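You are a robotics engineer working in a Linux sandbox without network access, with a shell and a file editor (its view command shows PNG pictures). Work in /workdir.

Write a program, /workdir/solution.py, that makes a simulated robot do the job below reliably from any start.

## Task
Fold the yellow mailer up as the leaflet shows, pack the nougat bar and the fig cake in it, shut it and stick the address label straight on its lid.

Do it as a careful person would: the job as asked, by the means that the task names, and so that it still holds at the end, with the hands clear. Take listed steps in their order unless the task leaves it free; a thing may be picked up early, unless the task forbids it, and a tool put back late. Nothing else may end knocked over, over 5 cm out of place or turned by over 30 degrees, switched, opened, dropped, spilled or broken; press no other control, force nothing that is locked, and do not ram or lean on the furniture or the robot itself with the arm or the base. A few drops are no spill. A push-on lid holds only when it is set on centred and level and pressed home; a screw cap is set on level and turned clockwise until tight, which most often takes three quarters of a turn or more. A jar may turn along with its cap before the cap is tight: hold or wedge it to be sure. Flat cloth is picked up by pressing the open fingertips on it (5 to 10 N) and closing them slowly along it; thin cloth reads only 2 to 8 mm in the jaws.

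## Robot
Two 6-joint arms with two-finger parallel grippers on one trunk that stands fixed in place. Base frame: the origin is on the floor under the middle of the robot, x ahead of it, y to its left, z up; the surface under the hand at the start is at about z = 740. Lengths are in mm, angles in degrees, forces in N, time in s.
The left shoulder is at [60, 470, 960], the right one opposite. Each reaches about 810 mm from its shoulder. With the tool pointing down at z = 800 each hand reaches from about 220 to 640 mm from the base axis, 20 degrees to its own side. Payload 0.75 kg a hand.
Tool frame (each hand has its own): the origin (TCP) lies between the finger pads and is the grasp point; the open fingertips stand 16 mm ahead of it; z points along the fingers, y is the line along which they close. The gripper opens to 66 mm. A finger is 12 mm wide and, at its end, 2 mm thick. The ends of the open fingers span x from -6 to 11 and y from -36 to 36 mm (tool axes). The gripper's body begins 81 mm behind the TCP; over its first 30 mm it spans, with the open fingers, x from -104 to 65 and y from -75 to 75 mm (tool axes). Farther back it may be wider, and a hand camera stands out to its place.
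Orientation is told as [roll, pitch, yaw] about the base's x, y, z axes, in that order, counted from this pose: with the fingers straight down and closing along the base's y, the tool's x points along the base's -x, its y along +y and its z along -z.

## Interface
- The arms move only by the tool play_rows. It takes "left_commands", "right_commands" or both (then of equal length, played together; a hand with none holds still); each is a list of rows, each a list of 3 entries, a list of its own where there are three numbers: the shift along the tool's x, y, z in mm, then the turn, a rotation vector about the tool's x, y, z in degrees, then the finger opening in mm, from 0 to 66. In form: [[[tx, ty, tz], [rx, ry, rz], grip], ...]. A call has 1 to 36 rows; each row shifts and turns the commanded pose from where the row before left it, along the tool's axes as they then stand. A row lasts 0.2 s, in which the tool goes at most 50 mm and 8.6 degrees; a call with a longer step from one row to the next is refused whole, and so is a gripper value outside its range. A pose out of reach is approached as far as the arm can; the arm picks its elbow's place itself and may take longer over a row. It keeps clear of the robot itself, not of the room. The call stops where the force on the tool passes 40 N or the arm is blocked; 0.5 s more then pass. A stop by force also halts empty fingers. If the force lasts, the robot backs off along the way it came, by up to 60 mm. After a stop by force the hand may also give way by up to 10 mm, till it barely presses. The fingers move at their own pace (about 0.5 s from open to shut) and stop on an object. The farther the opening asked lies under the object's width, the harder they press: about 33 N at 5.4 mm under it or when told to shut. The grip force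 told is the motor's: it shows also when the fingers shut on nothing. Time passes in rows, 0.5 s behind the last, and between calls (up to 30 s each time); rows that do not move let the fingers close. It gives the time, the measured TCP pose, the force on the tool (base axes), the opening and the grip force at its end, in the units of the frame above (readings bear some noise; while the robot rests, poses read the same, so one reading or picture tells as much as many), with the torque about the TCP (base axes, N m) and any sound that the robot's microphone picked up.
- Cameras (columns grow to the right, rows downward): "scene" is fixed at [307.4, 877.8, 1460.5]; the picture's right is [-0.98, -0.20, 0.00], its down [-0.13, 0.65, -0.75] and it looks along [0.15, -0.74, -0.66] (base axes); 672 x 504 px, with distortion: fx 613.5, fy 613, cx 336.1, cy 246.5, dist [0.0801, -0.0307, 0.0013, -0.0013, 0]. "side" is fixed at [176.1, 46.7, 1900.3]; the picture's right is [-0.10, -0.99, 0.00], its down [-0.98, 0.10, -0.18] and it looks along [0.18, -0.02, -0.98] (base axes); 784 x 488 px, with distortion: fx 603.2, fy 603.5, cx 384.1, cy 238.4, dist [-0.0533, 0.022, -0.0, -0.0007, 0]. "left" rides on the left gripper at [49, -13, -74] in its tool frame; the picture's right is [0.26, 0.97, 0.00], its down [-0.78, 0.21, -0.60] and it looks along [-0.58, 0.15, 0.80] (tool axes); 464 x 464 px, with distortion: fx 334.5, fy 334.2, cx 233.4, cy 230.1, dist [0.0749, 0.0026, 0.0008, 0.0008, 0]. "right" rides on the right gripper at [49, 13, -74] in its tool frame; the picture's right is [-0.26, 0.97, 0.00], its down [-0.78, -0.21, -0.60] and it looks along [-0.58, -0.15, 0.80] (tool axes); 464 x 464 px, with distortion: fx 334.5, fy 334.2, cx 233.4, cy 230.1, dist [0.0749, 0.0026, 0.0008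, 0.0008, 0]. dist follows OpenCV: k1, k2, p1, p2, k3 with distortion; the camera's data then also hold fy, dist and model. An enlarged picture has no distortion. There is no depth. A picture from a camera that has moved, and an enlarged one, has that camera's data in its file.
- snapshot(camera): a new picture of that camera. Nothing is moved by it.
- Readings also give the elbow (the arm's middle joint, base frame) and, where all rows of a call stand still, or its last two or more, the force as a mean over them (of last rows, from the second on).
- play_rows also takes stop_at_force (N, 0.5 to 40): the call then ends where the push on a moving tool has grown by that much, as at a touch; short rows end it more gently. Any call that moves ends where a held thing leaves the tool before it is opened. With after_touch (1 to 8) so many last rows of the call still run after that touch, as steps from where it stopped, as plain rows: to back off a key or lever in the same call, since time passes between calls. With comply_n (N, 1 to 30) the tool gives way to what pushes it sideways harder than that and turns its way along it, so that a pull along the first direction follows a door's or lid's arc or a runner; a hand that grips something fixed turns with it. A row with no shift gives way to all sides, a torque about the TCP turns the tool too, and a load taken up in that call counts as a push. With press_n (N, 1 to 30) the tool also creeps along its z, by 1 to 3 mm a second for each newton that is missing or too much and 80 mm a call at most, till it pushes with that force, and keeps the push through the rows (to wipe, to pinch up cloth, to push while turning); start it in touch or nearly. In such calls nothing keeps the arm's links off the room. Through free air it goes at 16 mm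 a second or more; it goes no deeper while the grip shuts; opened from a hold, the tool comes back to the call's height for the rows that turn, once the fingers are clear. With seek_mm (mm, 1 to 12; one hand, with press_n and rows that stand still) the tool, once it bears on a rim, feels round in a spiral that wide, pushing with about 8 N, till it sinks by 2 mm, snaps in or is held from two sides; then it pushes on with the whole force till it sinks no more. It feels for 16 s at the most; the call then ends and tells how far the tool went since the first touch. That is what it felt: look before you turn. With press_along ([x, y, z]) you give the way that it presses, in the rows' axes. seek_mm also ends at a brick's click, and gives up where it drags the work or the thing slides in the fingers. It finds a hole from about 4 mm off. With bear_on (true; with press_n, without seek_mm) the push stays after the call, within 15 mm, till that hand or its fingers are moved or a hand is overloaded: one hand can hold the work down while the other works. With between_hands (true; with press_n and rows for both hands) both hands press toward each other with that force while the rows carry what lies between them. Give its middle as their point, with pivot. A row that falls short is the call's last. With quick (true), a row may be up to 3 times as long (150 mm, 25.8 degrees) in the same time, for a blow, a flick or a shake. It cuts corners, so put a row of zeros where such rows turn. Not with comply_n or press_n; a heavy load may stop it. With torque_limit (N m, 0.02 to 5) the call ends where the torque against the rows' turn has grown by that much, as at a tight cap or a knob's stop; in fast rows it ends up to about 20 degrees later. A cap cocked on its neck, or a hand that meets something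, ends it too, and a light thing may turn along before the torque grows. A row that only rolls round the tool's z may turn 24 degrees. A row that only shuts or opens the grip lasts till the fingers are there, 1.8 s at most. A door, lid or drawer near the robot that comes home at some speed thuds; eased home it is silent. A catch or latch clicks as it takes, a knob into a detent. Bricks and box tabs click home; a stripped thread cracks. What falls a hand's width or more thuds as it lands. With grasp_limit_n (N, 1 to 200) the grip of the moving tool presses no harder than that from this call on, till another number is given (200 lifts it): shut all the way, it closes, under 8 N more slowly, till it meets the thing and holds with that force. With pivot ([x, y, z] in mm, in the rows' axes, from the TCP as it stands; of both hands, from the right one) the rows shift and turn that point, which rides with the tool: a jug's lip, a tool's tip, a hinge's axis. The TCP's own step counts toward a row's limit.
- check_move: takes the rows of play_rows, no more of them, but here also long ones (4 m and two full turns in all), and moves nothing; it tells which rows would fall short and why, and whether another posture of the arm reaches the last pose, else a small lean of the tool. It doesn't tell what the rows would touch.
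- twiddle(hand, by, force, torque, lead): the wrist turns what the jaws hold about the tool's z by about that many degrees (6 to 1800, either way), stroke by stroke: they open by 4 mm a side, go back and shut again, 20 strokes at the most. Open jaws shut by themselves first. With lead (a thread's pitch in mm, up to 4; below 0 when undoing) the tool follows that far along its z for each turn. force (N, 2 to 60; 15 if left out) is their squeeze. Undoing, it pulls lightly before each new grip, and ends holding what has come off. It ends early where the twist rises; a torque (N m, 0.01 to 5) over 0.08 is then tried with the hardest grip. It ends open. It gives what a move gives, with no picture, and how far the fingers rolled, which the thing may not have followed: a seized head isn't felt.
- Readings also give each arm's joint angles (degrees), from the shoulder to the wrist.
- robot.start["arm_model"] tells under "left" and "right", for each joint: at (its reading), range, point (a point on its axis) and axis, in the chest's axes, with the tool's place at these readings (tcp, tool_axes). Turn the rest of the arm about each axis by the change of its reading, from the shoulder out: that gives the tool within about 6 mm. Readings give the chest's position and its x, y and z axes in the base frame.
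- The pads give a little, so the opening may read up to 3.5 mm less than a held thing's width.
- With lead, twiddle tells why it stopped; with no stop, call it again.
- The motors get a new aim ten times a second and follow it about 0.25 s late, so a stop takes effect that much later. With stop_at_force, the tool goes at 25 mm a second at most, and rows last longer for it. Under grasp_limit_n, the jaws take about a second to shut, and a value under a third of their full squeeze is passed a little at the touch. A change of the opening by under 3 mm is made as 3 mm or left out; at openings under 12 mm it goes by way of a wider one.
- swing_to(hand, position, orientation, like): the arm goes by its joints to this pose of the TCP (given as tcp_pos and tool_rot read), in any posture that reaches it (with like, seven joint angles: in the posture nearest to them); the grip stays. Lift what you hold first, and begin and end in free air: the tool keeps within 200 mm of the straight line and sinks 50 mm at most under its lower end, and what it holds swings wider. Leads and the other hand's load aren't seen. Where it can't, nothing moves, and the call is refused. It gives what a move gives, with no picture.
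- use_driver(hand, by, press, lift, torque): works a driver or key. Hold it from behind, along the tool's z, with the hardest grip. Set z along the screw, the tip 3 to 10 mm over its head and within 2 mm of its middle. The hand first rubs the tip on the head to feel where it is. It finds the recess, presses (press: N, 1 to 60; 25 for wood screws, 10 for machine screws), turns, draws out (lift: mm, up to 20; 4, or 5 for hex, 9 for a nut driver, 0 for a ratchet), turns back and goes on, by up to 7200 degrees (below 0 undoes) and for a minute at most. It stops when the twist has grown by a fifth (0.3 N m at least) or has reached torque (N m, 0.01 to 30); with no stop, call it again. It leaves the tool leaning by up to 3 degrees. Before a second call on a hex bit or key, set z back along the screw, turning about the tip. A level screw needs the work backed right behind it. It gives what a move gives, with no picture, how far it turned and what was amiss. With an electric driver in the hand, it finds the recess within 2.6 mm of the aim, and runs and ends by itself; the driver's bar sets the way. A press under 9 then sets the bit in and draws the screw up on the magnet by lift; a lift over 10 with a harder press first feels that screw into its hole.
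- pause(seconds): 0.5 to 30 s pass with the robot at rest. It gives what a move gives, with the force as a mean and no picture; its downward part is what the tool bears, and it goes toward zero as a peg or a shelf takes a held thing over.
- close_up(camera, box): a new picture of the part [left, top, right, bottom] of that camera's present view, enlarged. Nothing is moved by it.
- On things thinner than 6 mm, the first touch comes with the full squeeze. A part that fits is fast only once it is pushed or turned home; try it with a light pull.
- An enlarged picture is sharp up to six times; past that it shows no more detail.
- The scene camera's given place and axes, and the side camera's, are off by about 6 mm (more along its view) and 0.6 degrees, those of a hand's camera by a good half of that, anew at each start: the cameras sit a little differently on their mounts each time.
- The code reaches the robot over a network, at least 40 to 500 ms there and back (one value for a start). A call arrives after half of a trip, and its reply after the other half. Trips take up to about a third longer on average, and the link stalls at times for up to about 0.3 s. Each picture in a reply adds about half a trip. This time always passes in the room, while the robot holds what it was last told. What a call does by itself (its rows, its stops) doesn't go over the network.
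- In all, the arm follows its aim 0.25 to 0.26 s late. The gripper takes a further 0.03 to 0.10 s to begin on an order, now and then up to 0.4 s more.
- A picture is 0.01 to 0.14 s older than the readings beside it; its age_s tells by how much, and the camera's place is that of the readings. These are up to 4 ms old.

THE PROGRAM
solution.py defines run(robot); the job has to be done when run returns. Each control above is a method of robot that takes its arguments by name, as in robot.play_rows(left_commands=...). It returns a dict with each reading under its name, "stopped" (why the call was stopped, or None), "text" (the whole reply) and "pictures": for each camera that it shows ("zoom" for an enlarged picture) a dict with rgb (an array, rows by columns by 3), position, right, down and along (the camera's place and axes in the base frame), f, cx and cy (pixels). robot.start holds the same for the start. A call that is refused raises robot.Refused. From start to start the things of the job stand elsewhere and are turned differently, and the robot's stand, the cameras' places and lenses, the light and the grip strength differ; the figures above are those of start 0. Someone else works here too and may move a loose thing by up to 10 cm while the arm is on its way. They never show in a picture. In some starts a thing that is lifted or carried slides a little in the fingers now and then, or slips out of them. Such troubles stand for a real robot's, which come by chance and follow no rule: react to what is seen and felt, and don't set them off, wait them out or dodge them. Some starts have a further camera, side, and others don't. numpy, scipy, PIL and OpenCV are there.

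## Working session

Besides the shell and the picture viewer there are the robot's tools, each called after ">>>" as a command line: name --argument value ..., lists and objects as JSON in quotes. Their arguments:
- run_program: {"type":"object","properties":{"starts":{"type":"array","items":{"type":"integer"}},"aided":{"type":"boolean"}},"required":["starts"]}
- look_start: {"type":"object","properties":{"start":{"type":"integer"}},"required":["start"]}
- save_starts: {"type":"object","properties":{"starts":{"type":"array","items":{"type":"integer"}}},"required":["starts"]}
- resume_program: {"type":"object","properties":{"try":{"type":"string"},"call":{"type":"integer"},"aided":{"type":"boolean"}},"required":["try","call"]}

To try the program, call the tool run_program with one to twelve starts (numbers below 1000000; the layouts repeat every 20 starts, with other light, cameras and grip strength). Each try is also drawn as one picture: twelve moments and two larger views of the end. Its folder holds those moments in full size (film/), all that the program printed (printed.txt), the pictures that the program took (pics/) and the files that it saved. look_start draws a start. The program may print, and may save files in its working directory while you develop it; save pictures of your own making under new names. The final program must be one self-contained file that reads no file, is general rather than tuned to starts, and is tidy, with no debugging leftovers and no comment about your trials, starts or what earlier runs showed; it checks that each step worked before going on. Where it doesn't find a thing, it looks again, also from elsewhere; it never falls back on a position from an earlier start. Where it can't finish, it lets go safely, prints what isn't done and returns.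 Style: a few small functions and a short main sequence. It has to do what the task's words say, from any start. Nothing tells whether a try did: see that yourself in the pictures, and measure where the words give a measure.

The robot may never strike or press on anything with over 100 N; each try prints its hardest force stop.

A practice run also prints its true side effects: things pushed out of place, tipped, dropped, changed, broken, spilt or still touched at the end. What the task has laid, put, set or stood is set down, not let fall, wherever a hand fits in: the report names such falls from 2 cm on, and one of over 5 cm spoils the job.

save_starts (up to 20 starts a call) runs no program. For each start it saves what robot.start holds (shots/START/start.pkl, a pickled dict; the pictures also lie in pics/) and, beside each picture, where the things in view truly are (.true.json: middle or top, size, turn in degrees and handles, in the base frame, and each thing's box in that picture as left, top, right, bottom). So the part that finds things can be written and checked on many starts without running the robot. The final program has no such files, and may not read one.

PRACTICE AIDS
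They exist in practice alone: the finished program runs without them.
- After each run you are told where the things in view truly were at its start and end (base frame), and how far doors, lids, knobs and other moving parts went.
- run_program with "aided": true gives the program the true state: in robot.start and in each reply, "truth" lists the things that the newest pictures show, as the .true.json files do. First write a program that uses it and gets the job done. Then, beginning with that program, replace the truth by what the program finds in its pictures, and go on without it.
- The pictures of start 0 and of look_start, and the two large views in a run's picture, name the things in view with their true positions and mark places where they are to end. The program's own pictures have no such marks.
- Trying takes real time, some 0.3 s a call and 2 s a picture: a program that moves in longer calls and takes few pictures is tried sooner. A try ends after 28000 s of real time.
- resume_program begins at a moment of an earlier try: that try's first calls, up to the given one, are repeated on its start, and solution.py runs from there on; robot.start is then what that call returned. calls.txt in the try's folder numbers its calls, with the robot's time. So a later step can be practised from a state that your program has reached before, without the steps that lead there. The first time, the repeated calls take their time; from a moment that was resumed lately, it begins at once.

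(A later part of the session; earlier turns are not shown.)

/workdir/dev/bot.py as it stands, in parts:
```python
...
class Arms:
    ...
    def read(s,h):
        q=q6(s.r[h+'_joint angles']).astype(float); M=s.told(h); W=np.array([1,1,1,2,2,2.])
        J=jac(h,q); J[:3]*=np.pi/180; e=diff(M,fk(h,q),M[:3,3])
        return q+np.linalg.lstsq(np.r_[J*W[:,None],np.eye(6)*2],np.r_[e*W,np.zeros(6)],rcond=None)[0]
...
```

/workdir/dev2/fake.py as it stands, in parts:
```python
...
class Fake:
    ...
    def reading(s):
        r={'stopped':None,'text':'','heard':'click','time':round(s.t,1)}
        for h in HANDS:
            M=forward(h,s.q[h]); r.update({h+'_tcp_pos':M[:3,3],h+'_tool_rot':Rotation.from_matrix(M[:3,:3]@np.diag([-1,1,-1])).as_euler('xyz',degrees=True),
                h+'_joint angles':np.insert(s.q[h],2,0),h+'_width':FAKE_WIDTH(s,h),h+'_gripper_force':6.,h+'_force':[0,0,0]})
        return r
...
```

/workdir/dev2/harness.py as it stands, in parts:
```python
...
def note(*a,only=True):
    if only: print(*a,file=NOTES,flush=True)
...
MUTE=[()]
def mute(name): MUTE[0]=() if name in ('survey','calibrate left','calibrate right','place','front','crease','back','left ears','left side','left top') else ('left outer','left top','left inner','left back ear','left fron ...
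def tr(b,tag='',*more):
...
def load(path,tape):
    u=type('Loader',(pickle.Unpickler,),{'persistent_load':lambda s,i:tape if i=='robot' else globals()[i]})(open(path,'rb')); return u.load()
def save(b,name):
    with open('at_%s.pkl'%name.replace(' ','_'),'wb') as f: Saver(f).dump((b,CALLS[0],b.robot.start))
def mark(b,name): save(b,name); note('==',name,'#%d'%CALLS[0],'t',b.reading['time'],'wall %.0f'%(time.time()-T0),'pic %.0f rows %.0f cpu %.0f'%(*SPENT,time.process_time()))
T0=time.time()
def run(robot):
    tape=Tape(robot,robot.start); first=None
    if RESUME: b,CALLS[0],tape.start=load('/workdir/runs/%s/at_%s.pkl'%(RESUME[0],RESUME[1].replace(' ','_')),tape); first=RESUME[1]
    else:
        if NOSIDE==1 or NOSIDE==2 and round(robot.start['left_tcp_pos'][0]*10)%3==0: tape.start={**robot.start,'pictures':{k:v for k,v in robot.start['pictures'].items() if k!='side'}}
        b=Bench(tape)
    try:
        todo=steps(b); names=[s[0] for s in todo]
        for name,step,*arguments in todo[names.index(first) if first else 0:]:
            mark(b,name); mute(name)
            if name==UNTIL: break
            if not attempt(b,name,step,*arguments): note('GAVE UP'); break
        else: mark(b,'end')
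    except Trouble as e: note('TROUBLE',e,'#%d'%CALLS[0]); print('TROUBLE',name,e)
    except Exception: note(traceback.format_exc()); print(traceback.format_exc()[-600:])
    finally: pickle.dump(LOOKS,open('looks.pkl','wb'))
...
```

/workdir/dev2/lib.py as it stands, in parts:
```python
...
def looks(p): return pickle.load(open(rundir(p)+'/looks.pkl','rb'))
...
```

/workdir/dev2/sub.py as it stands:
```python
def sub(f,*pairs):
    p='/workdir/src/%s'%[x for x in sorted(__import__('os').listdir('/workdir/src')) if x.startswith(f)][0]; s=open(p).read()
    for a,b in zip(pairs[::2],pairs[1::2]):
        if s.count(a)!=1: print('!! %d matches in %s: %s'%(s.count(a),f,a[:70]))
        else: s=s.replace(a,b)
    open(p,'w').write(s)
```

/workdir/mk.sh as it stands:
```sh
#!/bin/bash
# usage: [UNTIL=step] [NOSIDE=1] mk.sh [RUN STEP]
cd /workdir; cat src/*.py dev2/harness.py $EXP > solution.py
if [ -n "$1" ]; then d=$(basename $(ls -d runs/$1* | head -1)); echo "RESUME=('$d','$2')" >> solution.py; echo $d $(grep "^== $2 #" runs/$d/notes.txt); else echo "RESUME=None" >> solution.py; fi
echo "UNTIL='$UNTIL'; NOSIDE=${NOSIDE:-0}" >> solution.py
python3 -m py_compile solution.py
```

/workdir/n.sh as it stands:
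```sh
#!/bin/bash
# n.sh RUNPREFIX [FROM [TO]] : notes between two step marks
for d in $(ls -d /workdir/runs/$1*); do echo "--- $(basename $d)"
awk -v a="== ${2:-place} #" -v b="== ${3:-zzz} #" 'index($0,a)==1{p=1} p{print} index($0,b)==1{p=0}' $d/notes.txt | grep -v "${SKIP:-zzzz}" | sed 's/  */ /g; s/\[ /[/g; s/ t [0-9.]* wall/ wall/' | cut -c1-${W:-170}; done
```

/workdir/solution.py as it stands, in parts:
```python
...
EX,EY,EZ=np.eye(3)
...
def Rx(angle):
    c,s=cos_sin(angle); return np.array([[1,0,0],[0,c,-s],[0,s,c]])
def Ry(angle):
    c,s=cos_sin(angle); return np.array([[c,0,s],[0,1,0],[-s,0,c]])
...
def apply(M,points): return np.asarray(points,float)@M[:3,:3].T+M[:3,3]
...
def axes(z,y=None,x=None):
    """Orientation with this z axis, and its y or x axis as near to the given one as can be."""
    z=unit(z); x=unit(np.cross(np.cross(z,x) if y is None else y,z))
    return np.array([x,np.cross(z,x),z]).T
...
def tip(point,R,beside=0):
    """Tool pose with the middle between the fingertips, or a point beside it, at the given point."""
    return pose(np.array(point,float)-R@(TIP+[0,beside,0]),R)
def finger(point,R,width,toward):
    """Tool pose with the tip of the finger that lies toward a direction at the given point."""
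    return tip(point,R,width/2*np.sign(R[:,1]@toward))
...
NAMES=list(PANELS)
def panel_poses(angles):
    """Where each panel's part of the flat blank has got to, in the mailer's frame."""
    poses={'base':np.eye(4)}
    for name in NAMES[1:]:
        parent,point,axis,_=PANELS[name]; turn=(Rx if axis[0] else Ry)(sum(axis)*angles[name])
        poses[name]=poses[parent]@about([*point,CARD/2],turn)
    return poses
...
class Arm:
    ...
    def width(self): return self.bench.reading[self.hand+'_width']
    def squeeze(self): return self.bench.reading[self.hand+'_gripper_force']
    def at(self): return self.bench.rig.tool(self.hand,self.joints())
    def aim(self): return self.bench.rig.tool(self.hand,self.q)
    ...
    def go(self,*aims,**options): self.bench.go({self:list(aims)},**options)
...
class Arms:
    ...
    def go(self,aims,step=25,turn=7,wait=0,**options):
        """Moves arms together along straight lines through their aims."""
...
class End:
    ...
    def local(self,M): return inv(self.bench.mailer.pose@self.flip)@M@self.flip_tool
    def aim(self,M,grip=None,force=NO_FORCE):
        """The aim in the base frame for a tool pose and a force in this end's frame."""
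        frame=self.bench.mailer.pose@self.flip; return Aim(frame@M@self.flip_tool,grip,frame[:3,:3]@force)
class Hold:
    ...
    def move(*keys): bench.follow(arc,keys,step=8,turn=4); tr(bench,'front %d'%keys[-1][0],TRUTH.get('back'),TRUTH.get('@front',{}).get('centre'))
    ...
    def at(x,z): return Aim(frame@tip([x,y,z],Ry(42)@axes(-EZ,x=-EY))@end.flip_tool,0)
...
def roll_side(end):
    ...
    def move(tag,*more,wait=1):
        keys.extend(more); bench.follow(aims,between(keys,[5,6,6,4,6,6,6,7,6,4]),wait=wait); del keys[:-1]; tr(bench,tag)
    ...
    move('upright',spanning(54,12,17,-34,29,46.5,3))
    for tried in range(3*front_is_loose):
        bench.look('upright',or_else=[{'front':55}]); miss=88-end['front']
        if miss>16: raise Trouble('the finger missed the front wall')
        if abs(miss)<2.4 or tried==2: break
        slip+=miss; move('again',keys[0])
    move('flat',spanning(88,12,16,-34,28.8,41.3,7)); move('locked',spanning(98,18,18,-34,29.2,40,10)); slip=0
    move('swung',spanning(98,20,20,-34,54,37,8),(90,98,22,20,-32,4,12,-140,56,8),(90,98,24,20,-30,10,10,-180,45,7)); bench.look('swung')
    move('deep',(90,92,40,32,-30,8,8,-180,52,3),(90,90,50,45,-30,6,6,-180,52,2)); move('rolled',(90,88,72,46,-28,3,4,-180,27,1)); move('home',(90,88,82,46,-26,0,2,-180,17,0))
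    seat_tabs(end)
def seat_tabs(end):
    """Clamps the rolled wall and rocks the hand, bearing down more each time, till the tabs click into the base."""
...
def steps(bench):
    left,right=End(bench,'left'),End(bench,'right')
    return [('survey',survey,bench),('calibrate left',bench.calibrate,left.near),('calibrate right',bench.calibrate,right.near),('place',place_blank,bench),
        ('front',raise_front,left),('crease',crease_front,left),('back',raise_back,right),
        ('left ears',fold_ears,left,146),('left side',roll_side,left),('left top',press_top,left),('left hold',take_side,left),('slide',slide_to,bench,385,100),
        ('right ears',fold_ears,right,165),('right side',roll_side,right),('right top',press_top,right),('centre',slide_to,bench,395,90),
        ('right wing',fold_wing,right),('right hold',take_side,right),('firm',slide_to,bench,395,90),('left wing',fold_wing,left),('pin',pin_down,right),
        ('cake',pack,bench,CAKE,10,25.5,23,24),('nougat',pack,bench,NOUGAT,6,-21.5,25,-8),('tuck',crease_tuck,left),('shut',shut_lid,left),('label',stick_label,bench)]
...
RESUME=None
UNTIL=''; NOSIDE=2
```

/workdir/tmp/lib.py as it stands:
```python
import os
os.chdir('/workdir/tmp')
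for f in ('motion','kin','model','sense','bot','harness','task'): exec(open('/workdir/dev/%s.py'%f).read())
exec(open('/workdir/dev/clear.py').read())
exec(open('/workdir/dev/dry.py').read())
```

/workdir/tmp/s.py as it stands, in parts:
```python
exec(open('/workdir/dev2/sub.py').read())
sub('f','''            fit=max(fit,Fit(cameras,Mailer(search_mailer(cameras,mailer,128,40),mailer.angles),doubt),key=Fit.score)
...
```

```bash
cd /workdir && for r in 125 129 127 130 132 124; do awk '/^== left side/{p=1} /TROUBLE|^== left top/{if(p)exit} p' runs/078_start$r/notes.txt | grep -E '^ \. (up|upright|again|flat|locked|swung|deep|rolled|home|rock 12|rock 0 0|rock -7)|look upright' | sed -E 's/ (wi|be|fe)[LR]=[-0-9()?]*//g; s/ R e.*g[0-9]+//; s/#[0-9]+ //; s/  */ /g; s/\[ /[/g; s/scs?i?l?e?r?i? 0.*e\[[^]]*\]//; s/front/f/; s/back/b/; s/L=/=/g' | tr '\n' '|' | sed 's/| \./|/g'; echo; echo; done
```

```text
 . up b=90 ou=90 to=36 in=11 L e[3 4 -2] w0.0 g15 | upright f=86 b=91 ou=90 to=64 in=10 L e[-1 0 -3] w39.3 g0 |look upright  f=86 b=91 ou=91 to=60(64)? in=14(10)?| flat f=86 b=91 ou=90 to=100 in=14 L e[0 0 -3] w33.9 g2 | locked f=86 b=91 ou=90 to=99 in=49 L e[-2 6 -13] w30.9 g0 | swung f=86 b=91 ou=88 to=96 in=39 L e[0 6 -8] w44.9 g1 | deep f=86 b=91 ou=88 to=96 in=45 L e[1 2 -1] w53.4 g0 | rolled f=86 b=91 ou=89 to=98 in=60 L e[1 1 0] w27.4 g2 | home f=86 b=91 ou=89 to=96 in=65 L e[0 -1 1] w24.2 g20 | rock 12 0 f=83 b=91 ou=90 to=67 in=109 L e[1 -1 1] w13.3 g20 | rock 0 0 f=83 b=91 ou=90 to=70 in=110 L e[0 1 0] w8.5 g16 | rock -7 0 f=83 b=91 ou=90 to=70 in=110 L e[1 2 0] w9.6 g18 | rock -7 6 f=83 b=91 ou=90 to=69 in=111 L e[0 1 -2] w9.8 g19 | rock -7 10 f=83 b=91 ou=90 to=69 in=111 L e[-1 1 -4] w9.9 g19 | rock -7 13 f=83 b=91 ou=90 to=69 in=111 L e[-2 2 -7] w10.0 g20 | rock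 -7 13 f=83 b=91 ou=90 to=69 in=111 L e[-2 2 -8] w9.8 g19 | rock -7 13 f=83 b=91 ou=90 to=69 in=111 L e[-3 3 -10] w10.1 g20 |

 . up b=90 ou=90 to=39 in=10 L e[6 7 -3] w0.0 g26 | upright f=81 b=91 ou=90 to=59 in=24 L e[0 1 -4] w39.4 g2 |look upright  f=80 b=91 ou=90 to=64(60)? in=20(25)?| again f=86 b=91 ou=90 to=62 in=24 L e[-5 -3 -4] w39.0 g0 |look upright  f=86 b=91 ou=90 to=66(62)? in=19(24)?| flat f=89 b=91 ou=85 to=80 in=46 L e[-4 -2 -4] w35.5 g1 | locked f=83 b=91 ou=89 to=74 in=94 L e[-6 7 -14] w32.5 g0 | swung f=83 b=91 ou=88 to=68 in=78 L e[-3 5 -8] w45.0 g0 | deep f=82 b=92 ou=88 to=64 in=82 L e[-2 2 -3] w53.1 g1 | rolled f=82 b=91 ou=89 to=68 in=93 L e[-2 0 -1] w27.0 g0 | home f=82 b=91 ou=89 to=70 in=103 L e[-3 1 0] w15.4 g2 | rock 12 0 f=83 b=91 ou=90 to=61 in=114 L e[-2 -1 -1] w13.6 g33 | rock 0 0 f=83 b=91 ou=90 to=66 in=114 L e[-3 1 -2] w8.2 g32 | rock -7 0 f=83 b=91 ou=90 to=67 in=113 L e[-2 1 -1] w9.0 g33 | rock -7 6 f=83 b=91 ou=90 to=65 in=115 L e[-3 1 -3] w9.0 g33 | rock -7 10 f=83 b=91 ou=90 to=67 in=113 L e[-3 2 -5] w9.1 g33 | rock -7 13 f=83 b=91 ou=90 to=68 in=112 L e[-3 2 -7] w9.1 g33 | rock -7 13 f=83 b=91 ou=90 to=68 in=112 L e[-3 2 -8] w9.4 g33 | rock -7 13 f=83 b=91 ou=90 to=67 in=113 L e[-4 2 -9] w9.4 g33 |



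 . up b=90 ou=90 to=36 in=10 L e[4 4 -5] w0.0 g16 | upright f=88 b=91 ou=90 to=66 in=10 L e[0 -2 -5] w37.0 g1 |look upright  f=88 b=88 ou=91 to=60(66)? in=14(9)?| flat f=87 b=91 ou=90 to=100 in=14 L e[1 0 -5] w34.0 g1 | locked f=87 b=91 ou=90 to=98 in=62 L e[-2 5 -15] w31.4 g1 | swung f=85 b=91 ou=88 to=94 in=49 L e[-2 6 -11] w46.6 g1 | deep f=84 b=91 ou=88 to=91 in=53 L e[2 1 -5] w51.8 g0 | rolled f=85 b=91 ou=89 to=92 in=67 L e[1 0 -3] w27.8 g1 | home f=84 b=91 ou=89 to=90 in=73 L e[-1 -2 -1] w22.6 g20 | rock 12 0 f=83 b=91 ou=90 to=66 in=110 L e[1 -2 -2] w12.9 g22 | rock 0 0 f=83 b=91 ou=90 to=75 in=106 L e[1 0 -3] w8.5 g21 | rock -7 0 f=84 b=91 ou=90 to=80 in=101 L e[1 0 -3] w9.6 g22 click, click|

 . up b=90 ou=90 to=37 in=11 L e[5 5 -2] w0.0 g26 | upright f=84 b=91 ou=90 to=66 in=10 L e[-1 1 -3] w39.0 g1 |look upright  f=83 b=90 ou=90 to=61(66)? in=16(10)?| again f=87 b=91 ou=90 to=69 in=9 L e[-1 -2 -3] w39.0 g1 |look upright  f=87 b=91 ou=90 to=63(69)? in=17(9)?| flat f=89 b=91 ou=88 to=99 in=17 L e[-3 0 -4] w35.2 g1 | locked f=89 b=91 ou=89 to=99 in=58 L e[-2 6 -11] w32.6 g1 | swung f=84 b=91 ou=88 to=90 in=45 L e[1 4 -5] w44.5 g1 | deep f=84 b=91 ou=88 to=91 in=53 L e[1 3 -2] w52.8 g0 | rolled f=85 b=91 ou=89 to=93 in=67 L e[1 1 -1] w26.9 g1 | home f=83 b=91 ou=90 to=76 in=93 L e[0 1 1] w18.2 g9 | rock 12 0 f=83 b=91 ou=90 to=64 in=112 L e[1 -1 0] w12.8 g32 | rock 0 0 f=83 b=91 ou=90 to=77 in=104 L e[1 2 -1] w8.3 g26 | rock -7 0 f=84 b=91 ou=90 to=80 in=101 L e[1 2 0] w9.3 g30 click, click|

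 . up b=90 ou=90 to=36 in=11 L e[4 5 -2] w0.0 g26 | upright f=83 b=91 ou=90 to=64 in=10 L e[-1 0 -2] w38.4 g0 |look upright  f=82 b=91 ou=90 to=60(64)? in=15(10)?| again f=88 b=91 ou=90 to=69 in=9 L e[-2 -1 -4] w38.8 g0 |look upright  f=87 b=91 ou=90 to=63(69)? in=17(9)?| flat f=91 b=91 ou=90 to=100 in=14 L e[-3 -1 -3] w32.9 g2 | locked f=91 b=91 ou=90 to=99 in=59 L e[-3 4 -12] w32.5 g1 | swung f=84 b=91 ou=88 to=90 in=44 L e[1 4 -4] w45.6 g1 | deep f=84 b=91 ou=88 to=91 in=50 L e[1 1 -1] w51.8 g0 | rolled f=84 b=91 ou=89 to=92 in=69 L e[0 2 0] w25.4 g2 | home f=84 b=91 ou=90 to=83 in=83 L e[-1 1 1] w20.1 g19 | rock 12 0 f=83 b=91 ou=90 to=63 in=113 L e[0 -1 1] w12.7 g33 | rock 0 0 f=83 b=91 ou=90 to=78 in=102 L e[0 2 -1] w8.4 g27 | rock -7 0 f=84 b=91 ou=90 to=80 in=100 L e[0 2 0] w9.3 g30 click, click|
```

```bash
cd /workdir && cat > tmp/t1.py <<'EOF'
exec(open('/workdir/dev2/lib.py').read())
L=looks('078_start130')
for l in L:
    if l['tag']=='rolled':
        for k,v in l['truth'].items():
            if k.startswith('@left') or k=='yellow mailer': print(k,v)
        break
EOF
python3 tmp/t1.py | cut -c1-420; ls runs/078_start125; sed -n 1,3p runs/078_start125/calls.txt | cut -c1-200; grep '^==' runs/078_start125/notes.txt runs/078_start129/notes.txt | cut -c1-90
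```

```text
yellow mailer {'name': 'yellow mailer', 'centre': [456.0, 22.0, 742.0], 'size': [196.0, 118.0, 3.0], 'yaw': -91.0, 'tilt': 0, 'foot_top_z': [740.0, 743.0]}
@left top {'name': 'yellow mailer left wall top', 'centre': [458.0, 117.0, 801.0], 'moves': 'turns', 'axis': [1.0, -0.01, 0.0], 'pivot': [458.0, 120.0, 801.0], 'now': 79.6, 'shut_open': [90.0, 0.0]}
@left front ear {'name': 'yellow mailer left front ear', 'centre': [424.0, 117.0, 771.0], 'handles': [[445.0, 117.0, 768.0]], 'moves': 'turns', 'axis': [0.04, 0.0, -1.0], 'pivot': [397.0, 117.0, 772.0], 'now': 89.5, 'shut_open': [90.0, 0.0]}
@left inner {'name': 'yellow mailer left inner wall', 'centre': [458.0, 113.0, 773.0], 'handles': [[458.0, 113.0, 752.0]], 'moves': 'turns', 'axis': [1.0, -0.01, 0.0], 'pivot': [458.0, 114.0, 802.0], 'now': 99.6, 'shut_open': [90.0, 0.0]}
@left outer {'name': 'yellow mailer left outer wall', 'centre': [458.0, 120.0, 771.0], 'moves': 'turns', 'axis': [1.0, -0.01, 0.0], 'pivot': [458.0, 120.0, 742.0], 'now': 89.6, 'shut_open': [90.0, 0.0]}
@left back ear {'name': 'yellow mailer left back ear', 'centre': [490.0, 116.0, 769.0], 'handles': [[469.0, 117.0, 765.0]], 'moves': 'turns', 'axis': [-0.02, 0.0, 1.0], 'pivot': [516.0, 116.0, 772.0], 'now': 89.5, 'shut_open': [90.0, 0.0]}
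@left wing {'name': 'yellow mailer left lid wing', 'centre': [519.0, 129.0, 859.0], 'handles': [[520.0, 150.0, 871.0]], 'moves': 'turns', 'axis': [0.06, 0.0, 1.0], 'pivot': [519.0, 108.0, 856.0], 'now': 0.1, 'shut_open': [90.0, 0.0]}
at_back.pkl
at_calibrate_left.pkl
at_calibrate_right.pkl
at_crease.pkl
at_front.pkl
at_left_ears.pkl
at_left_side.pkl
at_place.pkl
at_survey.pkl
calls.txt
film
film.png
looks.pkl
notes.txt
pics
printed.txt
solution.py
1 3.1 s play_rows
2 7.5 s play_rows
3 7.9 s close_up
runs/078_start125/notes.txt:== survey #0 t 0.0 wall 0 pic 0 rows 0 cpu 1
runs/078_start125/notes.txt:== calibrate left #10 t 7.5 wall 29 pic 17 rows 9 cpu 4
runs/078_start125/notes.txt:== calibrate right #29 t 64.2 wall 110 pic 30 rows 70 cpu 9
runs/078_start125/notes.txt:== place #46 t 109.3 wall 184 pic 42 rows 125 cpu 15
runs/078_start125/notes.txt:== front #57 t 131.8 wall 240 pic 46 rows 174 cpu 17
runs/078_start125/notes.txt:== crease #86 t 189.3 wall 391 pic 72 rows 294 cpu 22
runs/078_start125/notes.txt:== back #94 t 205.1 wall 443 pic 83 rows 334 cpu 23
runs/078_start125/notes.txt:== left ears #119 t 256.7 wall 594 pic 92 rows 473 cpu 25
runs/078_start125/notes.txt:== left side #139 t 301.3 wall 743 pic 111 rows 599 cpu 30
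runs/078_start129/notes.txt:== survey #0 t 0.0 wall 0 pic 0 rows 0 cpu 1
runs/078_start129/notes.txt:== calibrate left #10 t 8.8 wall 33 pic 18 rows 11 cpu 4
runs/078_start129/notes.txt:== calibrate right #33 t 66.4 wall 121 pic 37 rows 72 cpu 10
runs/078_start129/notes.txt:== place #52 t 108.9 wall 192 pic 52 rows 120 cpu 18
runs/078_start129/notes.txt:== front #98 t 191.0 wall 422 pic 71 rows 322 cpu 26
runs/078_start129/notes.txt:== crease #127 t 246.5 wall 576 pic 90 rows 452 cpu 31
runs/078_start129/notes.txt:== back #135 t 261.3 wall 629 pic 97 rows 496 cpu 32
runs/078_start129/notes.txt:== left ears #160 t 308.8 wall 783 pic 106 rows 641 cpu 34
runs/078_start129/notes.txt:== left side #180 t 349.8 wall 914 pic 122 rows 752 cpu 38
```

```bash
cd /workdir && python3 - <<'EOF'
s=open('dev2/harness.py').read()
s=s.replace("""    if RESUME: b,CALLS[0],tape.start=load('/workdir/runs/%s/at_%s.pkl'%(RESUME[0],RESUME[1].replace(' ','_')),tape); first=RESUME[1]
""","""    if RESUME:
        got=[(load('/workdir/runs/%s/at_%s.pkl'%(d,n.replace(' ','_')),tape),n,d) for d,n in RESUME]
        (b,CALLS[0],tape.start),first,d=min(got,key=lambda g:abs(g[0][0].reading['time']-robot.start['time'])+np.abs(np.subtract(g[0][0].reading['left_tcp_pos'],robot.start['left_tcp_pos'])).sum()); note('resumed',d,first)
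""")
s=s.replace("def mark(b,name): save(b,name);","def mark(b,name):\n    if len(getattr(b,'surveyed',[])) and name not in ('survey','calibrate left','calibrate right','feeder'): b.surveyed=[]\n    save(b,name);")
s+='''def tabs(end):
    try: P=panel_poses({n:TRUTH.get(end.hand+n[5:] if n.startswith('right') else n,0) for n in NAMES[1:]}); return 'tab %.1f %.1f to %.1f f %s'%(*apply(P['right inner'],[223.5,0,1.4])[::2],TRUTH[end.hand+' top'],TRUTH.get('front'))
    except Exception: return ''
'''
open('dev2/harness.py','w').write(s)
open('mk.sh','w').write('''#!/bin/bash
# usage: [UNTIL=step] [NOSIDE=1] [EXP=file] mk.sh [RUN STEP [RUN STEP ...]]
cd /workdir; cat src/*.py dev2/harness.py $EXP > solution.py; echo "RESUME=[]" >> solution.py
while [ -n "$1" ]; do d=$(basename $(ls -d runs/$1* | head -1)); echo "RESUME+=[('$d','$2')]" >> solution.py; echo $d $(grep "^== $2 #" runs/$d/notes.txt | cut -c1-40); shift; shift; done
echo "UNTIL='$UNTIL'; NOSIDE=${NOSIDE:-0}" >> solution.py
python3 -m py_compile solution.py
''')
exec(open('/workdir/dev2/sub.py').read())
sub('j',"""move('home',(90,88,82,46,-26,0,2,-180,17,0))
    seat_tabs(end)
""","""move('home',(90,88,82,46,-26,0,2,-180,17,0))
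""")
sub('z',"('left top',press_top,left)","('left tabs',seat_tabs,left),('left top',press_top,left)","('right top',press_top,right)","('right tabs',seat_tabs,right),('right top',press_top,right)")
EOF
sed -i "s/'left side','left top')/'left side','left tabs','left top')/; s/'right side','right top')/'right side','right tabs','right top')/; s/'calibrate right','place'/'calibrate right','feeder','place'/" dev2/harness.py
mkdir -p exp2; cat > exp2/x1.py <<'EOF'
def seat_tabs(end):
    bench=end.bench; arm=end.near; bench.heard=''
    def say(tag): note(' .',tag,'#%d'%CALLS[0],tabs(end),'ou',TRUTH.get('left outer'),'e',(end.local(arm.at())[:3,3]-end.local(arm.aim())[:3,3]).round(),'w',arm.width(),arm.squeeze(),bench.reading.get('heard',''))
    def rock(tilt,x=95,force=0,**o):
        arm.go(end.aim(tip([x,-26,17],Ry(tilt)@Rx(2)@axes(-EZ,x=EY)),0,-force*EZ),turn=2,wait=1,**o); say('rock %d %d'%(tilt,force))
    for tilt in (3,6,9,12): rock(tilt,90+tilt/3)
    for tilt in (8,5,2,0,-3,-7,-11): rock(tilt)
    for tilt in (-3,0,3): rock(tilt,force=6)
    def one(out,down,width=22,x=90):
        arm.go(end.aim(finger([x,-26,17],Ry(3)@Rx(2)@axes(-EZ,x=EY),width,-EX),width,out*EX-down*EZ),wait=1); say('one %d %d'%(out,down))
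    for out,down in ((10,6),(10,12),(7,12),(5,12),(10,16),(14,16),(6,16)): one(out,down)
    note('END'); raise SystemExit
EOF
UNTIL='left top' EXP=exp2/x1.py ./mk.sh 078_start125 "left side" 078_start129 "left side"
```

```text
078_start125 == left side #139 t 301.3 wall 743 pic 1
078_start129 == left side #180 t 349.8 wall 914 pic 1
```

```bash
cd /workdir && sed -i "s/note('END'); raise SystemExit/raise Done/" exp2/x1.py && sed -i "s/^    except Trouble as e: note/    except Done: note('DONE')\n    except Trouble as e: note/; s/^T0=time.time()/T0=time.time()\nclass Done(Exception): pass/" dev2/harness.py && UNTIL='left top' EXP=exp2/x1.py ./mk.sh 078_start125 "left side" 078_start129 "left side"
```

```text
078_start125 == left side #139 t 301.3 wall 743 pic 1
078_start129 == left side #180 t 349.8 wall 914 pic 1
```

>>> resume_program --try "078_start125" --call 139 --aided true

```text
start 125: the program ran to its end; ended at 412 s after 61 calls; force stops 0; side effects: sweets box is still touched; sweets box back is still touched; sweets box left inner is still touched; picture: runs/079_start125/film.png
truly, at the start (base frame, mm): yellow mailer middle [340.0, -4.0, 741.0], turned -116.0 degrees; nougat bar middle [457.0, 350.0, 748.0], turned -177.0 degrees; yellow mailer inside top [344.0, -5.0, 743.0], turned -116.0 degrees; fig cake middle [298.0, 340.0, 749.0], turned 9.0 degrees; address label middle [510.0, -318.0, 816.0], turned -110.0 degrees; yellow mailer right back ear middle [364.0, -151.0, 741.0], turned to 0.0 degrees (shut 90.0, open 0.0); yellow mailer right lid wing middle [450.0, -180.0, 741.0], turned to 0.0 degrees (shut 90.0, open 0.0); yellow mailer back wall middle [420.0, -43.0, 741.0], turned to -0.0 degrees (shut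 90.0, open 0.0); yellow mailer right outer wall middle [283.0, -118.0, 741.0], turned to -0.0 degrees (shut 90.0, open 0.0); yellow mailer lid middle [497.0, -82.0, 741.0], turned to -0.0 degrees (shut 90.0, open 0.0); yellow mailer right wall top middle [269.0, -148.0, 741.0], turned to 0.0 degrees (shut 90.0, open 0.0); yellow mailer right inner wall middle [254.0, -177.0, 741.0], turned to 0.0 degrees (shut 90.0, open 0.0); yellow mailer tuck flap middle [572.0, -119.0, 741.0], turned to -0.0 degrees (shut 90.0, open 0.0); yellow mailer left inner wall middle [426.0, 169.0, 741.0], turned to 0.0 degrees (shut 90.0, open 0.0); yellow mailer left front ear middle [316.0, 144.0, 741.0], turned to -0.0 degrees (shut 90.0, open 0.0); yellow mailer right front ear middle [208.0, -73.0, 741.0], turned to -0.0 degrees (shut 90.0, open 0.0)
truly, at the end (base frame, mm): yellow mailer middle [450.0, 33.0, 741.0], turned -92.0 degrees; nougat bar middle [457.0, 350.0, 748.0], turned -177.0 degrees; yellow mailer inside top [454.0, 33.0, 743.0], turned -92.0 degrees; fig cake middle [298.0, 340.0, 749.0], turned 9.0 degrees; address label middle [510.0, -318.0, 816.0], turned -110.0 degrees; yellow mailer left front ear middle [417.0, 130.0, 773.0], turned to 89.8 degrees (shut 90.0, open 0.0); yellow mailer right back ear middle [503.0, -90.0, 770.0], turned to 0.9 degrees (shut 90.0, open 0.0); yellow mailer left outer wall middle [454.0, 132.0, 771.0], turned to 89.8 degrees (shut 90.0, open 0.0); yellow mailer left inner wall middle [454.0, 125.0, 774.0], turned to 108.8 degrees (shut 90.0, open 0.0); yellow mailer left wall top middle [454.0, 129.0, 802.0], turned to 69.4 degrees (shut 90.0, open 0.0); yellow mailer left back ear middle [486.0, 127.0, 769.0], turned to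 89.6 degrees (shut 90.0, open 0.0); yellow mailer right lid wing middle [502.0, -78.0, 859.0], turned to -0.5 degrees (shut 90.0, open 0.0); yellow mailer right outer wall middle [445.0, -94.0, 742.0], turned to 0.1 degrees (shut 90.0, open 0.0); yellow mailer back wall middle [508.0, 31.0, 771.0], turned to 91.4 degrees (shut 90.0, open 0.0); yellow mailer right wall top middle [443.0, -127.0, 742.0], turned to -0.0 degrees (shut 90.0, open 0.0); yellow mailer front wall middle [387.0, 36.0, 771.0], turned to 82.8 degrees (shut 90.0, open 0.0)
truly, parts that move: yellow mailer right back ear turns from 90 (shut) to 0 (open) degrees: 0 at the start, 0 to 0.9 on the way, 0.9 at the end; yellow mailer right lid wing turns from 90 (shut) to 0 (open) degrees: 0 at the start, -2.1 to 1.9 on the way, -0.5 at the end; yellow mailer back wall turns from 90 (shut) to 0 (open) degrees: -0 at the start, -0 to 105.3 on the way, 91.4 at the end; yellow mailer right outer wall turns from 90 (shut) to 0 (open) degrees: -0 at the start, -0 to 0.9 on the way, 0.1 at the end; yellow mailer lid turns from 90 (shut) to 0 (open) degrees: -0 at the start, -0.1 to 1.2 on the way, 0.7 at the end; yellow mailer right wall top turns from 90 (shut) to 0 (open) degrees: 0 at the start, 0 to 0 on the way, -0 at the end; yellow mailer right inner wall turns from 90 (shut) to 0 (open) degrees: 0 at the start, 0 to 0 on the way, -0 at the end; yellow mailer tuck flap turns from 90 (shut) to 0 (open) degrees: -0 at the start, -0 to -0 on the way, 0 at the end
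```

```bash
cd /workdir; ls runs | tail -2; ./n.sh 079 "left side" | grep -v look | tail -32
```

```text
078_start138
079_start125
 . over #160 front=68 back=90 ouL=90 toL=44 inL=10 beL=90 feL=97 L e[3 2 -1] w66.0 g0 R e[1 1 3] w2.9 g20 
 . upright #161 front=86 back=90 ouL=90 toL=64 inL=10 beL=90 feL=90 L e[-1 0 -3] w39.3 g1 R e[2 1 3] w2.9 g20 
 . again #166 front=87 back=91 ouL=90 toL=65 inL=8 beL=90 feL=90 L e[-1 0 -3] w39.3 g1 R e[2 1 3] w2.7 g20 
 . flat #171 front=87 back=91 ouL=90 toL=100 inL=21 beL=90 feL=90 L e[-2 -1 -5] w34.3 g3 R e[2 1 3] w2.6 g20 
 . locked #172 front=87 back=91 ouL=90 toL=99 inL=53 beL=90 feL=90 wiR=-2 L e[-2 6 -14] w31.5 g1 R e[-1 4 3] w2.3 g20 
 . swung #173 front=85 back=91 ouL=88 toL=95 inL=41 beL=90 feL=89 wiR=-2 L e[-2 6 -9] w46.7 g0 R e[-1 4 3] w2.3 g20 
 . deep #177 front=85 back=91 ouL=88 toL=94 inL=48 beL=90 feL=89 wiR=-2 L e[0 1 -2] w51.7 g1 R e[-1 4 3] w2.3 g20 
 . rolled #178 front=85 back=91 ouL=89 toL=96 inL=62 beL=90 feL=90 L e[0 1 0] w27.6 g2 R e[-1 4 3] w2.3 g20 
 . home #179 front=86 back=91 ouL=89 toL=96 inL=66 beL=90 feL=90 L e[-1 -1 1] w24.1 g20 R e[0 3 3] w2.3 g20 
== left tabs #179 wall 1189 pic 74 rows 277 cpu 12
 . rock 3 0 #180 tab 80.4 3.6 to 78.4 f 83.2 ou 89.0 e [0. 0. 1.] w 17.4 17.1 
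 . rock 6 0 #181 tab 86.4 3.5 to 70.7 f 82.8 ou 89.5 e [1. 1. 1.] w 12.6 20.1 
 . rock 9 0 #182 tab 90.6 3.4 to 68.8 f 82.8 ou 89.9 e [1. 1. 1.] w 10.9 19.3 
 . rock 12 0 #183 tab 87.5 3.8 to 67.1 f 82.8 ou 89.7 e [-1. 1. 1.] w 13.4 20.1 
 . rock 8 0 #184 tab 90.5 3.3 to 69.4 f 82.8 ou 89.9 e [0. 0. 0.] w 10.4 18.7 
 . rock 5 0 #185 tab 91.9 3.3 to 69.7 f 82.9 ou 89.9 e [1. 0. -0.] w 9.1 16.0 
 . rock 2 0 #186 tab 91.9 3.3 to 69.7 f 82.9 ou 89.9 e [1. 0. -0.] w 8.6 15.1 
 . rock 0 0 #187 tab 91.9 3.3 to 69.7 f 82.9 ou 90.0 e [1. 0. -0.] w 8.6 15.0 
 . rock -3 0 #188 tab 91.9 3.3 to 69.7 f 82.9 ou 90.0 e [1. 0. -0.] w 8.8 15.6 
 . rock -7 0 #189 tab 91.9 3.3 to 69.6 f 82.9 ou 90.0 e [2. 0. -1.] w 9.8 17.4 
 . rock -11 0 #190 tab 91.8 3.3 to 69.1 f 82.9 ou 90.1 e [1. 1. -0.] w 12.5 19.8 
 . rock -3 6 #191 tab 91.8 3.5 to 67.0 f 82.8 ou 90.1 e [-1. -0. -2.] w 8.6 19.6 
 . rock 0 6 #192 tab 91.9 3.5 to 67.0 f 82.8 ou 90.1 e [-1. 0. -2.] w 8.5 18.6 
 . rock 3 6 #193 tab 91.8 3.5 to 67.0 f 82.8 ou 90.1 e [-1. -0. -2.] w 8.6 19.5 
 . one 10 6 #194 tab 89.8 3.3 to 69.5 f 82.7 ou 89.8 e [7. 2. -7.] w 23.4 3.5 
 . one 10 12 #195 tab 90.7 3.3 to 69.3 f 82.7 ou 89.9 e [9. 0. -12.] w 23.7 3.9 
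 . one 7 12 #196 tab 90.7 3.3 to 69.2 f 82.8 ou 89.9 e [8. 0. -12.] w 22.5 1.9 
 . one 5 12 #197 tab 90.7 3.3 to 69.2 f 82.9 ou 89.9 e [8. -0. -12.] w 22.1 0.6 
 . one 10 16 #198 tab 90.7 3.3 to 69.2 f 82.9 ou 89.9 e [9. -0. -12.] w 23.9 4.2 
 . one 14 16 #199 tab 91.8 3.3 to 69.4 f 82.9 ou 90.0 e [11. -1. -12.] w 25.1 6.6 
 . one 6 16 #200 tab 90.0 3.4 to 69.4 f 82.8 ou 89.8 e [8. -1. -12.] w 22.8 1.8 
DONE
```

```bash
cd /workdir && cat > tmp/t1.py <<'EOF'
exec(open('/workdir/dev2/lib.py').read())
for r in (120,124,130,132,127,125,129,138):
    L=looks('078_start%d'%r); o=[]
    for l in L:
        if l['tag'] in ('wall','up','upright','swung','rolled'):
            t=l['truth']; o.append('%s b%s f%s'%(l['tag'],t.get('back'),t.get('front')))
            if l['tag']=='rolled': break
    print(r,' | '.join(o[:7]))
EOF
python3 tmp/t1.py | cut -c1-300; ls runs/079_start125/pics | tail -8
```

```text
120 wall b88.0 fNone | up b88.8 fNone | upright b89.5 f85.0 | upright b89.6 f86.2 | swung b90.2 f84.9 | rolled b91.2 fNone
124 wall b89.6 fNone | up b90.4 fNone | upright b91.2 f82.6 | upright b91.3 f87.9 | swung b91.3 f84.4 | rolled b91.3 fNone
130 wall b88.9 fNone | up b89.8 fNone | upright b90.7 f88.6 | swung b91.2 f85.0 | rolled b91.3 fNone
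132 wall b88.9 fNone | up b89.7 fNone | upright b90.7 f83.7 | upright b91.3 f87.3 | swung b91.3 f84.4 | rolled b91.3 fNone
127 wall b87.7 fNone | up b88.7 fNone | upright b89.2 f82.6 | upright b89.3 f90.7 | upright b89.3 f90.4 | swung b89.7 f85.6 | rolled b90.2 fNone
125 wall b89.1 fNone | up b90.1 fNone | upright b91.0 f86.1 | swung b91.3 f85.5 | wall b86.6 fNone | up b87.3 f79.4 | upright b87.8 f84.9
129 wall b89.2 fNone | up b90.1 fNone | upright b91.2 f81.0 | upright b91.3 f87.3 | swung b91.4 f82.6 | wall b86.3 fNone | up b85.1 f79.0
138 wall b89.3 fNone | up b90.1 fNone | upright b91.0 f78.5 | upright b91.4 f90.5 | upright b91.4 f92.3 | swung b91.5 f82.0 | wall b88.5 fNone
203_right.json
203_right.png
207_zoom.json
207_zoom.png
208_zoom.json
208_zoom.png
209_right.json
209_right.png
```

```bash
cd /workdir && SKIP='view|route|plan|spots' W=150 ./n.sh 078_start121 front | head -50; SKIP='view|route|plan|spots' W=150 ./n.sh 078_start120 front crease
```

```text
--- 078_start121
== front #109 wall 480 pic 57 rows 395 cpu 25
plan [447.9 5.6 -102.5] [447.9 5.6 -102.5] 1
look edge #115 scsileri 0.92 [398 16 0 -102] e[4 1 1] 
 . front 0 #122 L e[6 -2 5] w33.8 g9 R e[-1 0 1] w65.9 g1 0.6 [310.0, 34.0, 743.0]
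 . front 13 #123 back=2 L e[5 -1 -2] w33.1 g6 R e[-1 0 1] w65.9 g1 2.4 [311.0, 35.0, 748.0]
 . front 13 #124 L e[23 3 5] w30.2 g0 R e[-1 0 1] w65.9 g1 -0.0 [311.0, 35.0, 742.0]
 . front 26 #125 L e[18 2 7] w30.2 g0 R e[-2 3 1] w65.9 g1 0.0 [310.0, 37.0, 742.0]
 . front 72 #126 L e[10 2 5] w30.2 g0 R e[-3 2 2] w65.5 g0 -0.0 [310.0, 37.0, 742.0]
look pushed #129 scsile 0.92 [401 20 0 -102] e[5 2 1] 
TROUBLE the front wall slipped off the finger #129 
look again #141 scsileri 0.95 [394 4 0 -101] e[5 2 0] 
plan [443. -5.7 -101.2] [445. 10. -100.] 3
look edge #146 scsile 0.92 [392 4 0 -101] e[3 2 0] 
TEXT []
TROUBLE stopped in row 5 (right hand): the force on the tool passed its limit at 40 N (the readings are from after the stop); the commanded pose is no
look again #164 scsileri 0.95 [400 5 0 -100] e[5 3 0] 
plan [448.7 -4.3 -100.3] [445. 10. -100.] 2
look edge #170 scsileri 0.92 [399 5 0 -100] e[4 3 0] 
 . front 0 #175 L e[5 -3 8] w33.8 g10 R e[0 -1 1] w65.9 g1 1.2 [309.0, 17.0, 745.0]
 . front 13 #176 L e[24 5 5] w29.9 g0 R e[0 -2 1] w65.9 g1 0.0 [309.0, 17.0, 742.0]
 . front 13 #177 L e[20 4 6] w29.9 g0 R e[0 -1 1] w65.9 g1 0.0 [309.0, 17.0, 742.0]
 . front 26 #178 L e[15 1 8] w29.9 g0 R e[-2 -1 1] w65.9 g1 0.0 [308.0, 16.0, 742.0]
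 . front 72 #179 L e[9 0 6] w29.9 g0 R e[-3 0 3] w65.2 g0 -0.0 [307.0, 18.0, 742.0]
look pushed #182 scsile 0.93 [399 4 0 -100] e[5 2 0] 
TROUBLE the front wall slipped off the finger #182 
look again #194 scsileri 0.95 [393 -10 0 -99] e[5 2 0] 
plan [442.2 -17.7 -98.9] [445. 10. -100.] 4
spots ((-190, 0), (128, 0)) [445. 10. -100.]
TEXT []
TROUBLE stopped in row 1 (right hand): the force on the tool passed its limit at 48 N (the readings are from after the stop); the commanded pose is no
GAVE UP
--- 078_start120
== front #76 wall 272 pic 38 rows 208 cpu 20
plan [442.2 10.4 -98.1] [442.2 10.4 -98.1] 1
look edge #82 scsileri 0.93 [393 17 0 -98] e[0 2 0] 
 . front 0 #89 L e[5 1 2] w33.6 g8 R e[0 -1 0] w66.1 g0 0.1 [307.0, 27.0, 742.0]
 . front 13 #90 back=2 L e[5 2 -6] w32.9 g7 R e[1 -1 0] w66.1 g0 2.0 [308.0, 28.0, 747.0]
 . front 13 #91 front=2 L e[2 3 -6] w33.6 g8 R e[1 -1 0] w66.1 g0 1.2 [308.0, 28.0, 746.0]
 . front 26 #92 front=26 back=3 L e[9 1 -1] w31.1 g3 R e[1 0 1] w65.5 g0 2.6 [313.0, 29.0, 761.0]
 . front 72 #93 front=73 L e[6 2 1] w30.8 g2 R e[1 0 3] w65.8 g0 -0.0 [330.0, 28.0, 769.0]
look pushed #96 scsile 0.92 [396 20 0 -99] e[-1 2 0] front=73
 . front 72 #97 front=72 L e[6 -1 3] w4.5 g2 R e[2 1 2] w66.1 g0 0.0 [335.0, 32.0, 769.0]
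 . pinched front #98 front=73 L e[6 -1 2] w2.1 g20 R e[3 1 2] w66.1 g0 
look front held #106 scsileri 0.94 [407 24 0 -99] e[-1 3 0] front=69
== crease #106 wall 408 pic 52 rows 325 cpu 25
```

```bash
cd /workdir && SKIP='view|route|plan|spots' W=170 ./n.sh 078_start127 cake nougat | sed -E 's/(wi|be|fe)[LR]=[-0-9()?]*//g; s/front=[0-9]* back=[0-9]*//' | head -30; SKIP='view|route|plan|spots' W=170 ./n.sh 078_start132 cake nougat | sed -E 's/(wi|be|fe)[LR]=[-0-9()?]*//g; s/front=[0-9]* back=[0-9]*//'| head -14
```

```text
--- 078_start127
== cake #391 wall 1980 pic 263 rows 1648 cpu 66
spot fig cake #393 scsi 1.00 [308 385 758 -15] e[0 -1 0 0]
spot fig cake #395 le 1.00 [308 384 758 -15] e[0 -2 0 0]
spot fig cake #399 le 0.86 [307 385 758 -16] e[-1 -1 0 -1]
 . around #406   L e[2 0 6] w66.0 g0 R e[-1 0 0] w46.2 g0 
 . gripped #407   L e[5 -4 8] w49.2 g4 R e[-1 0 0] w46.2 g0 
TROUBLE the fig cake is not in the fingers #409  
look again #421 scsileri 0.92 [395 91 0 -90] e[-1 -1 -1]   
look pin #426 scsileri 0.91 [395 92 0 -90] e[-1 0 -1]   
 . pinned #431   R e[-12 -11 -42] w46.2 g0 
spot fig cake #433 scsi 1.00 [308 382 758 -17] e[0 -1 0 -1]
spot fig cake #435 le 1.00 [309 381 758 -16] e[1 -2 0 0]
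spot fig cake #439 le 0.86 [308 381 758 -16] e[0 -2 0 0]
 . around #444   L e[4 -1 1] w66.0 g0 R e[-13 -12 -42] w46.2 g0 
 . gripped #445   L e[3 -1 0] w49.2 g4 R e[-13 -12 -42] w46.2 g0 
look packing #453 scsileri 0.75 [395 93 0 -90] e[-1 0 0]   
 . above #456  L e[-1 3 -3] w49.2 g3 R e[-13 -12 -43] w46.2 g0 
 . low #459  L e[0 1 -3] w49.2 g4 R e[-13 -12 -43] w46.2 g0 
 . let go #460  L e[3 1 2] w63.2 g0 R e[-13 -12 -43] w46.2 g0 
look packed #466 scsileri 0.92 [397 93 0 -90] e[-1 0 0]   
{'name': 'fig cake', 'centre': [424.0, 93.0, 752.0], 'size': [100.0, 50.0, 18.0], 'yaw': 90.0, 'tilt': 0, 'foot_top_z': [743.0, 761.0]} {'name': 'yellow mailer', 'centre'
== nougat #466 wall 2176 pic 292 rows 1803 cpu 79
--- 078_start132
== cake #378 wall 1843 pic 146 rows 1640 cpu 54
spot fig cake #379 sc 1.00 [288 419 758 -59] e[1 -1 0 0]
spot fig cake #381 le 1.00 [288 421 758 -59] e[1 1 0 0]
spot fig cake #385 le 0.95 [287 422 758 -59] e[0 2 0 0]
 . around #389   L e[1 -1 0] w65.9 g0 R e[1 0 0] w46.4 g0 
 . gripped #390   L e[-1 -1 -1] w49.6 g3 R e[1 0 0] w46.4 g0 
TROUBLE the fig cake is not in the fingers #392  
look again #403 scleri 0.93 [396 92 0 -90] e[1 1 0]   
look pin #407 scleri 0.92 [396 92 0 -90] e[1 1 0]   
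 . pinned #412   R e[-14 -12 -41] w46.4 g0 
spot fig cake #413 sc 1.00 [287 419 758 -60] e[2 -1 0 0]
spot fig cake #415 le 1.00 [287 421 758 -60] e[2 1 0 0]
spot fig cake #419 le 0.95 [286 421 758 -60] e[1 1 0 0]
```

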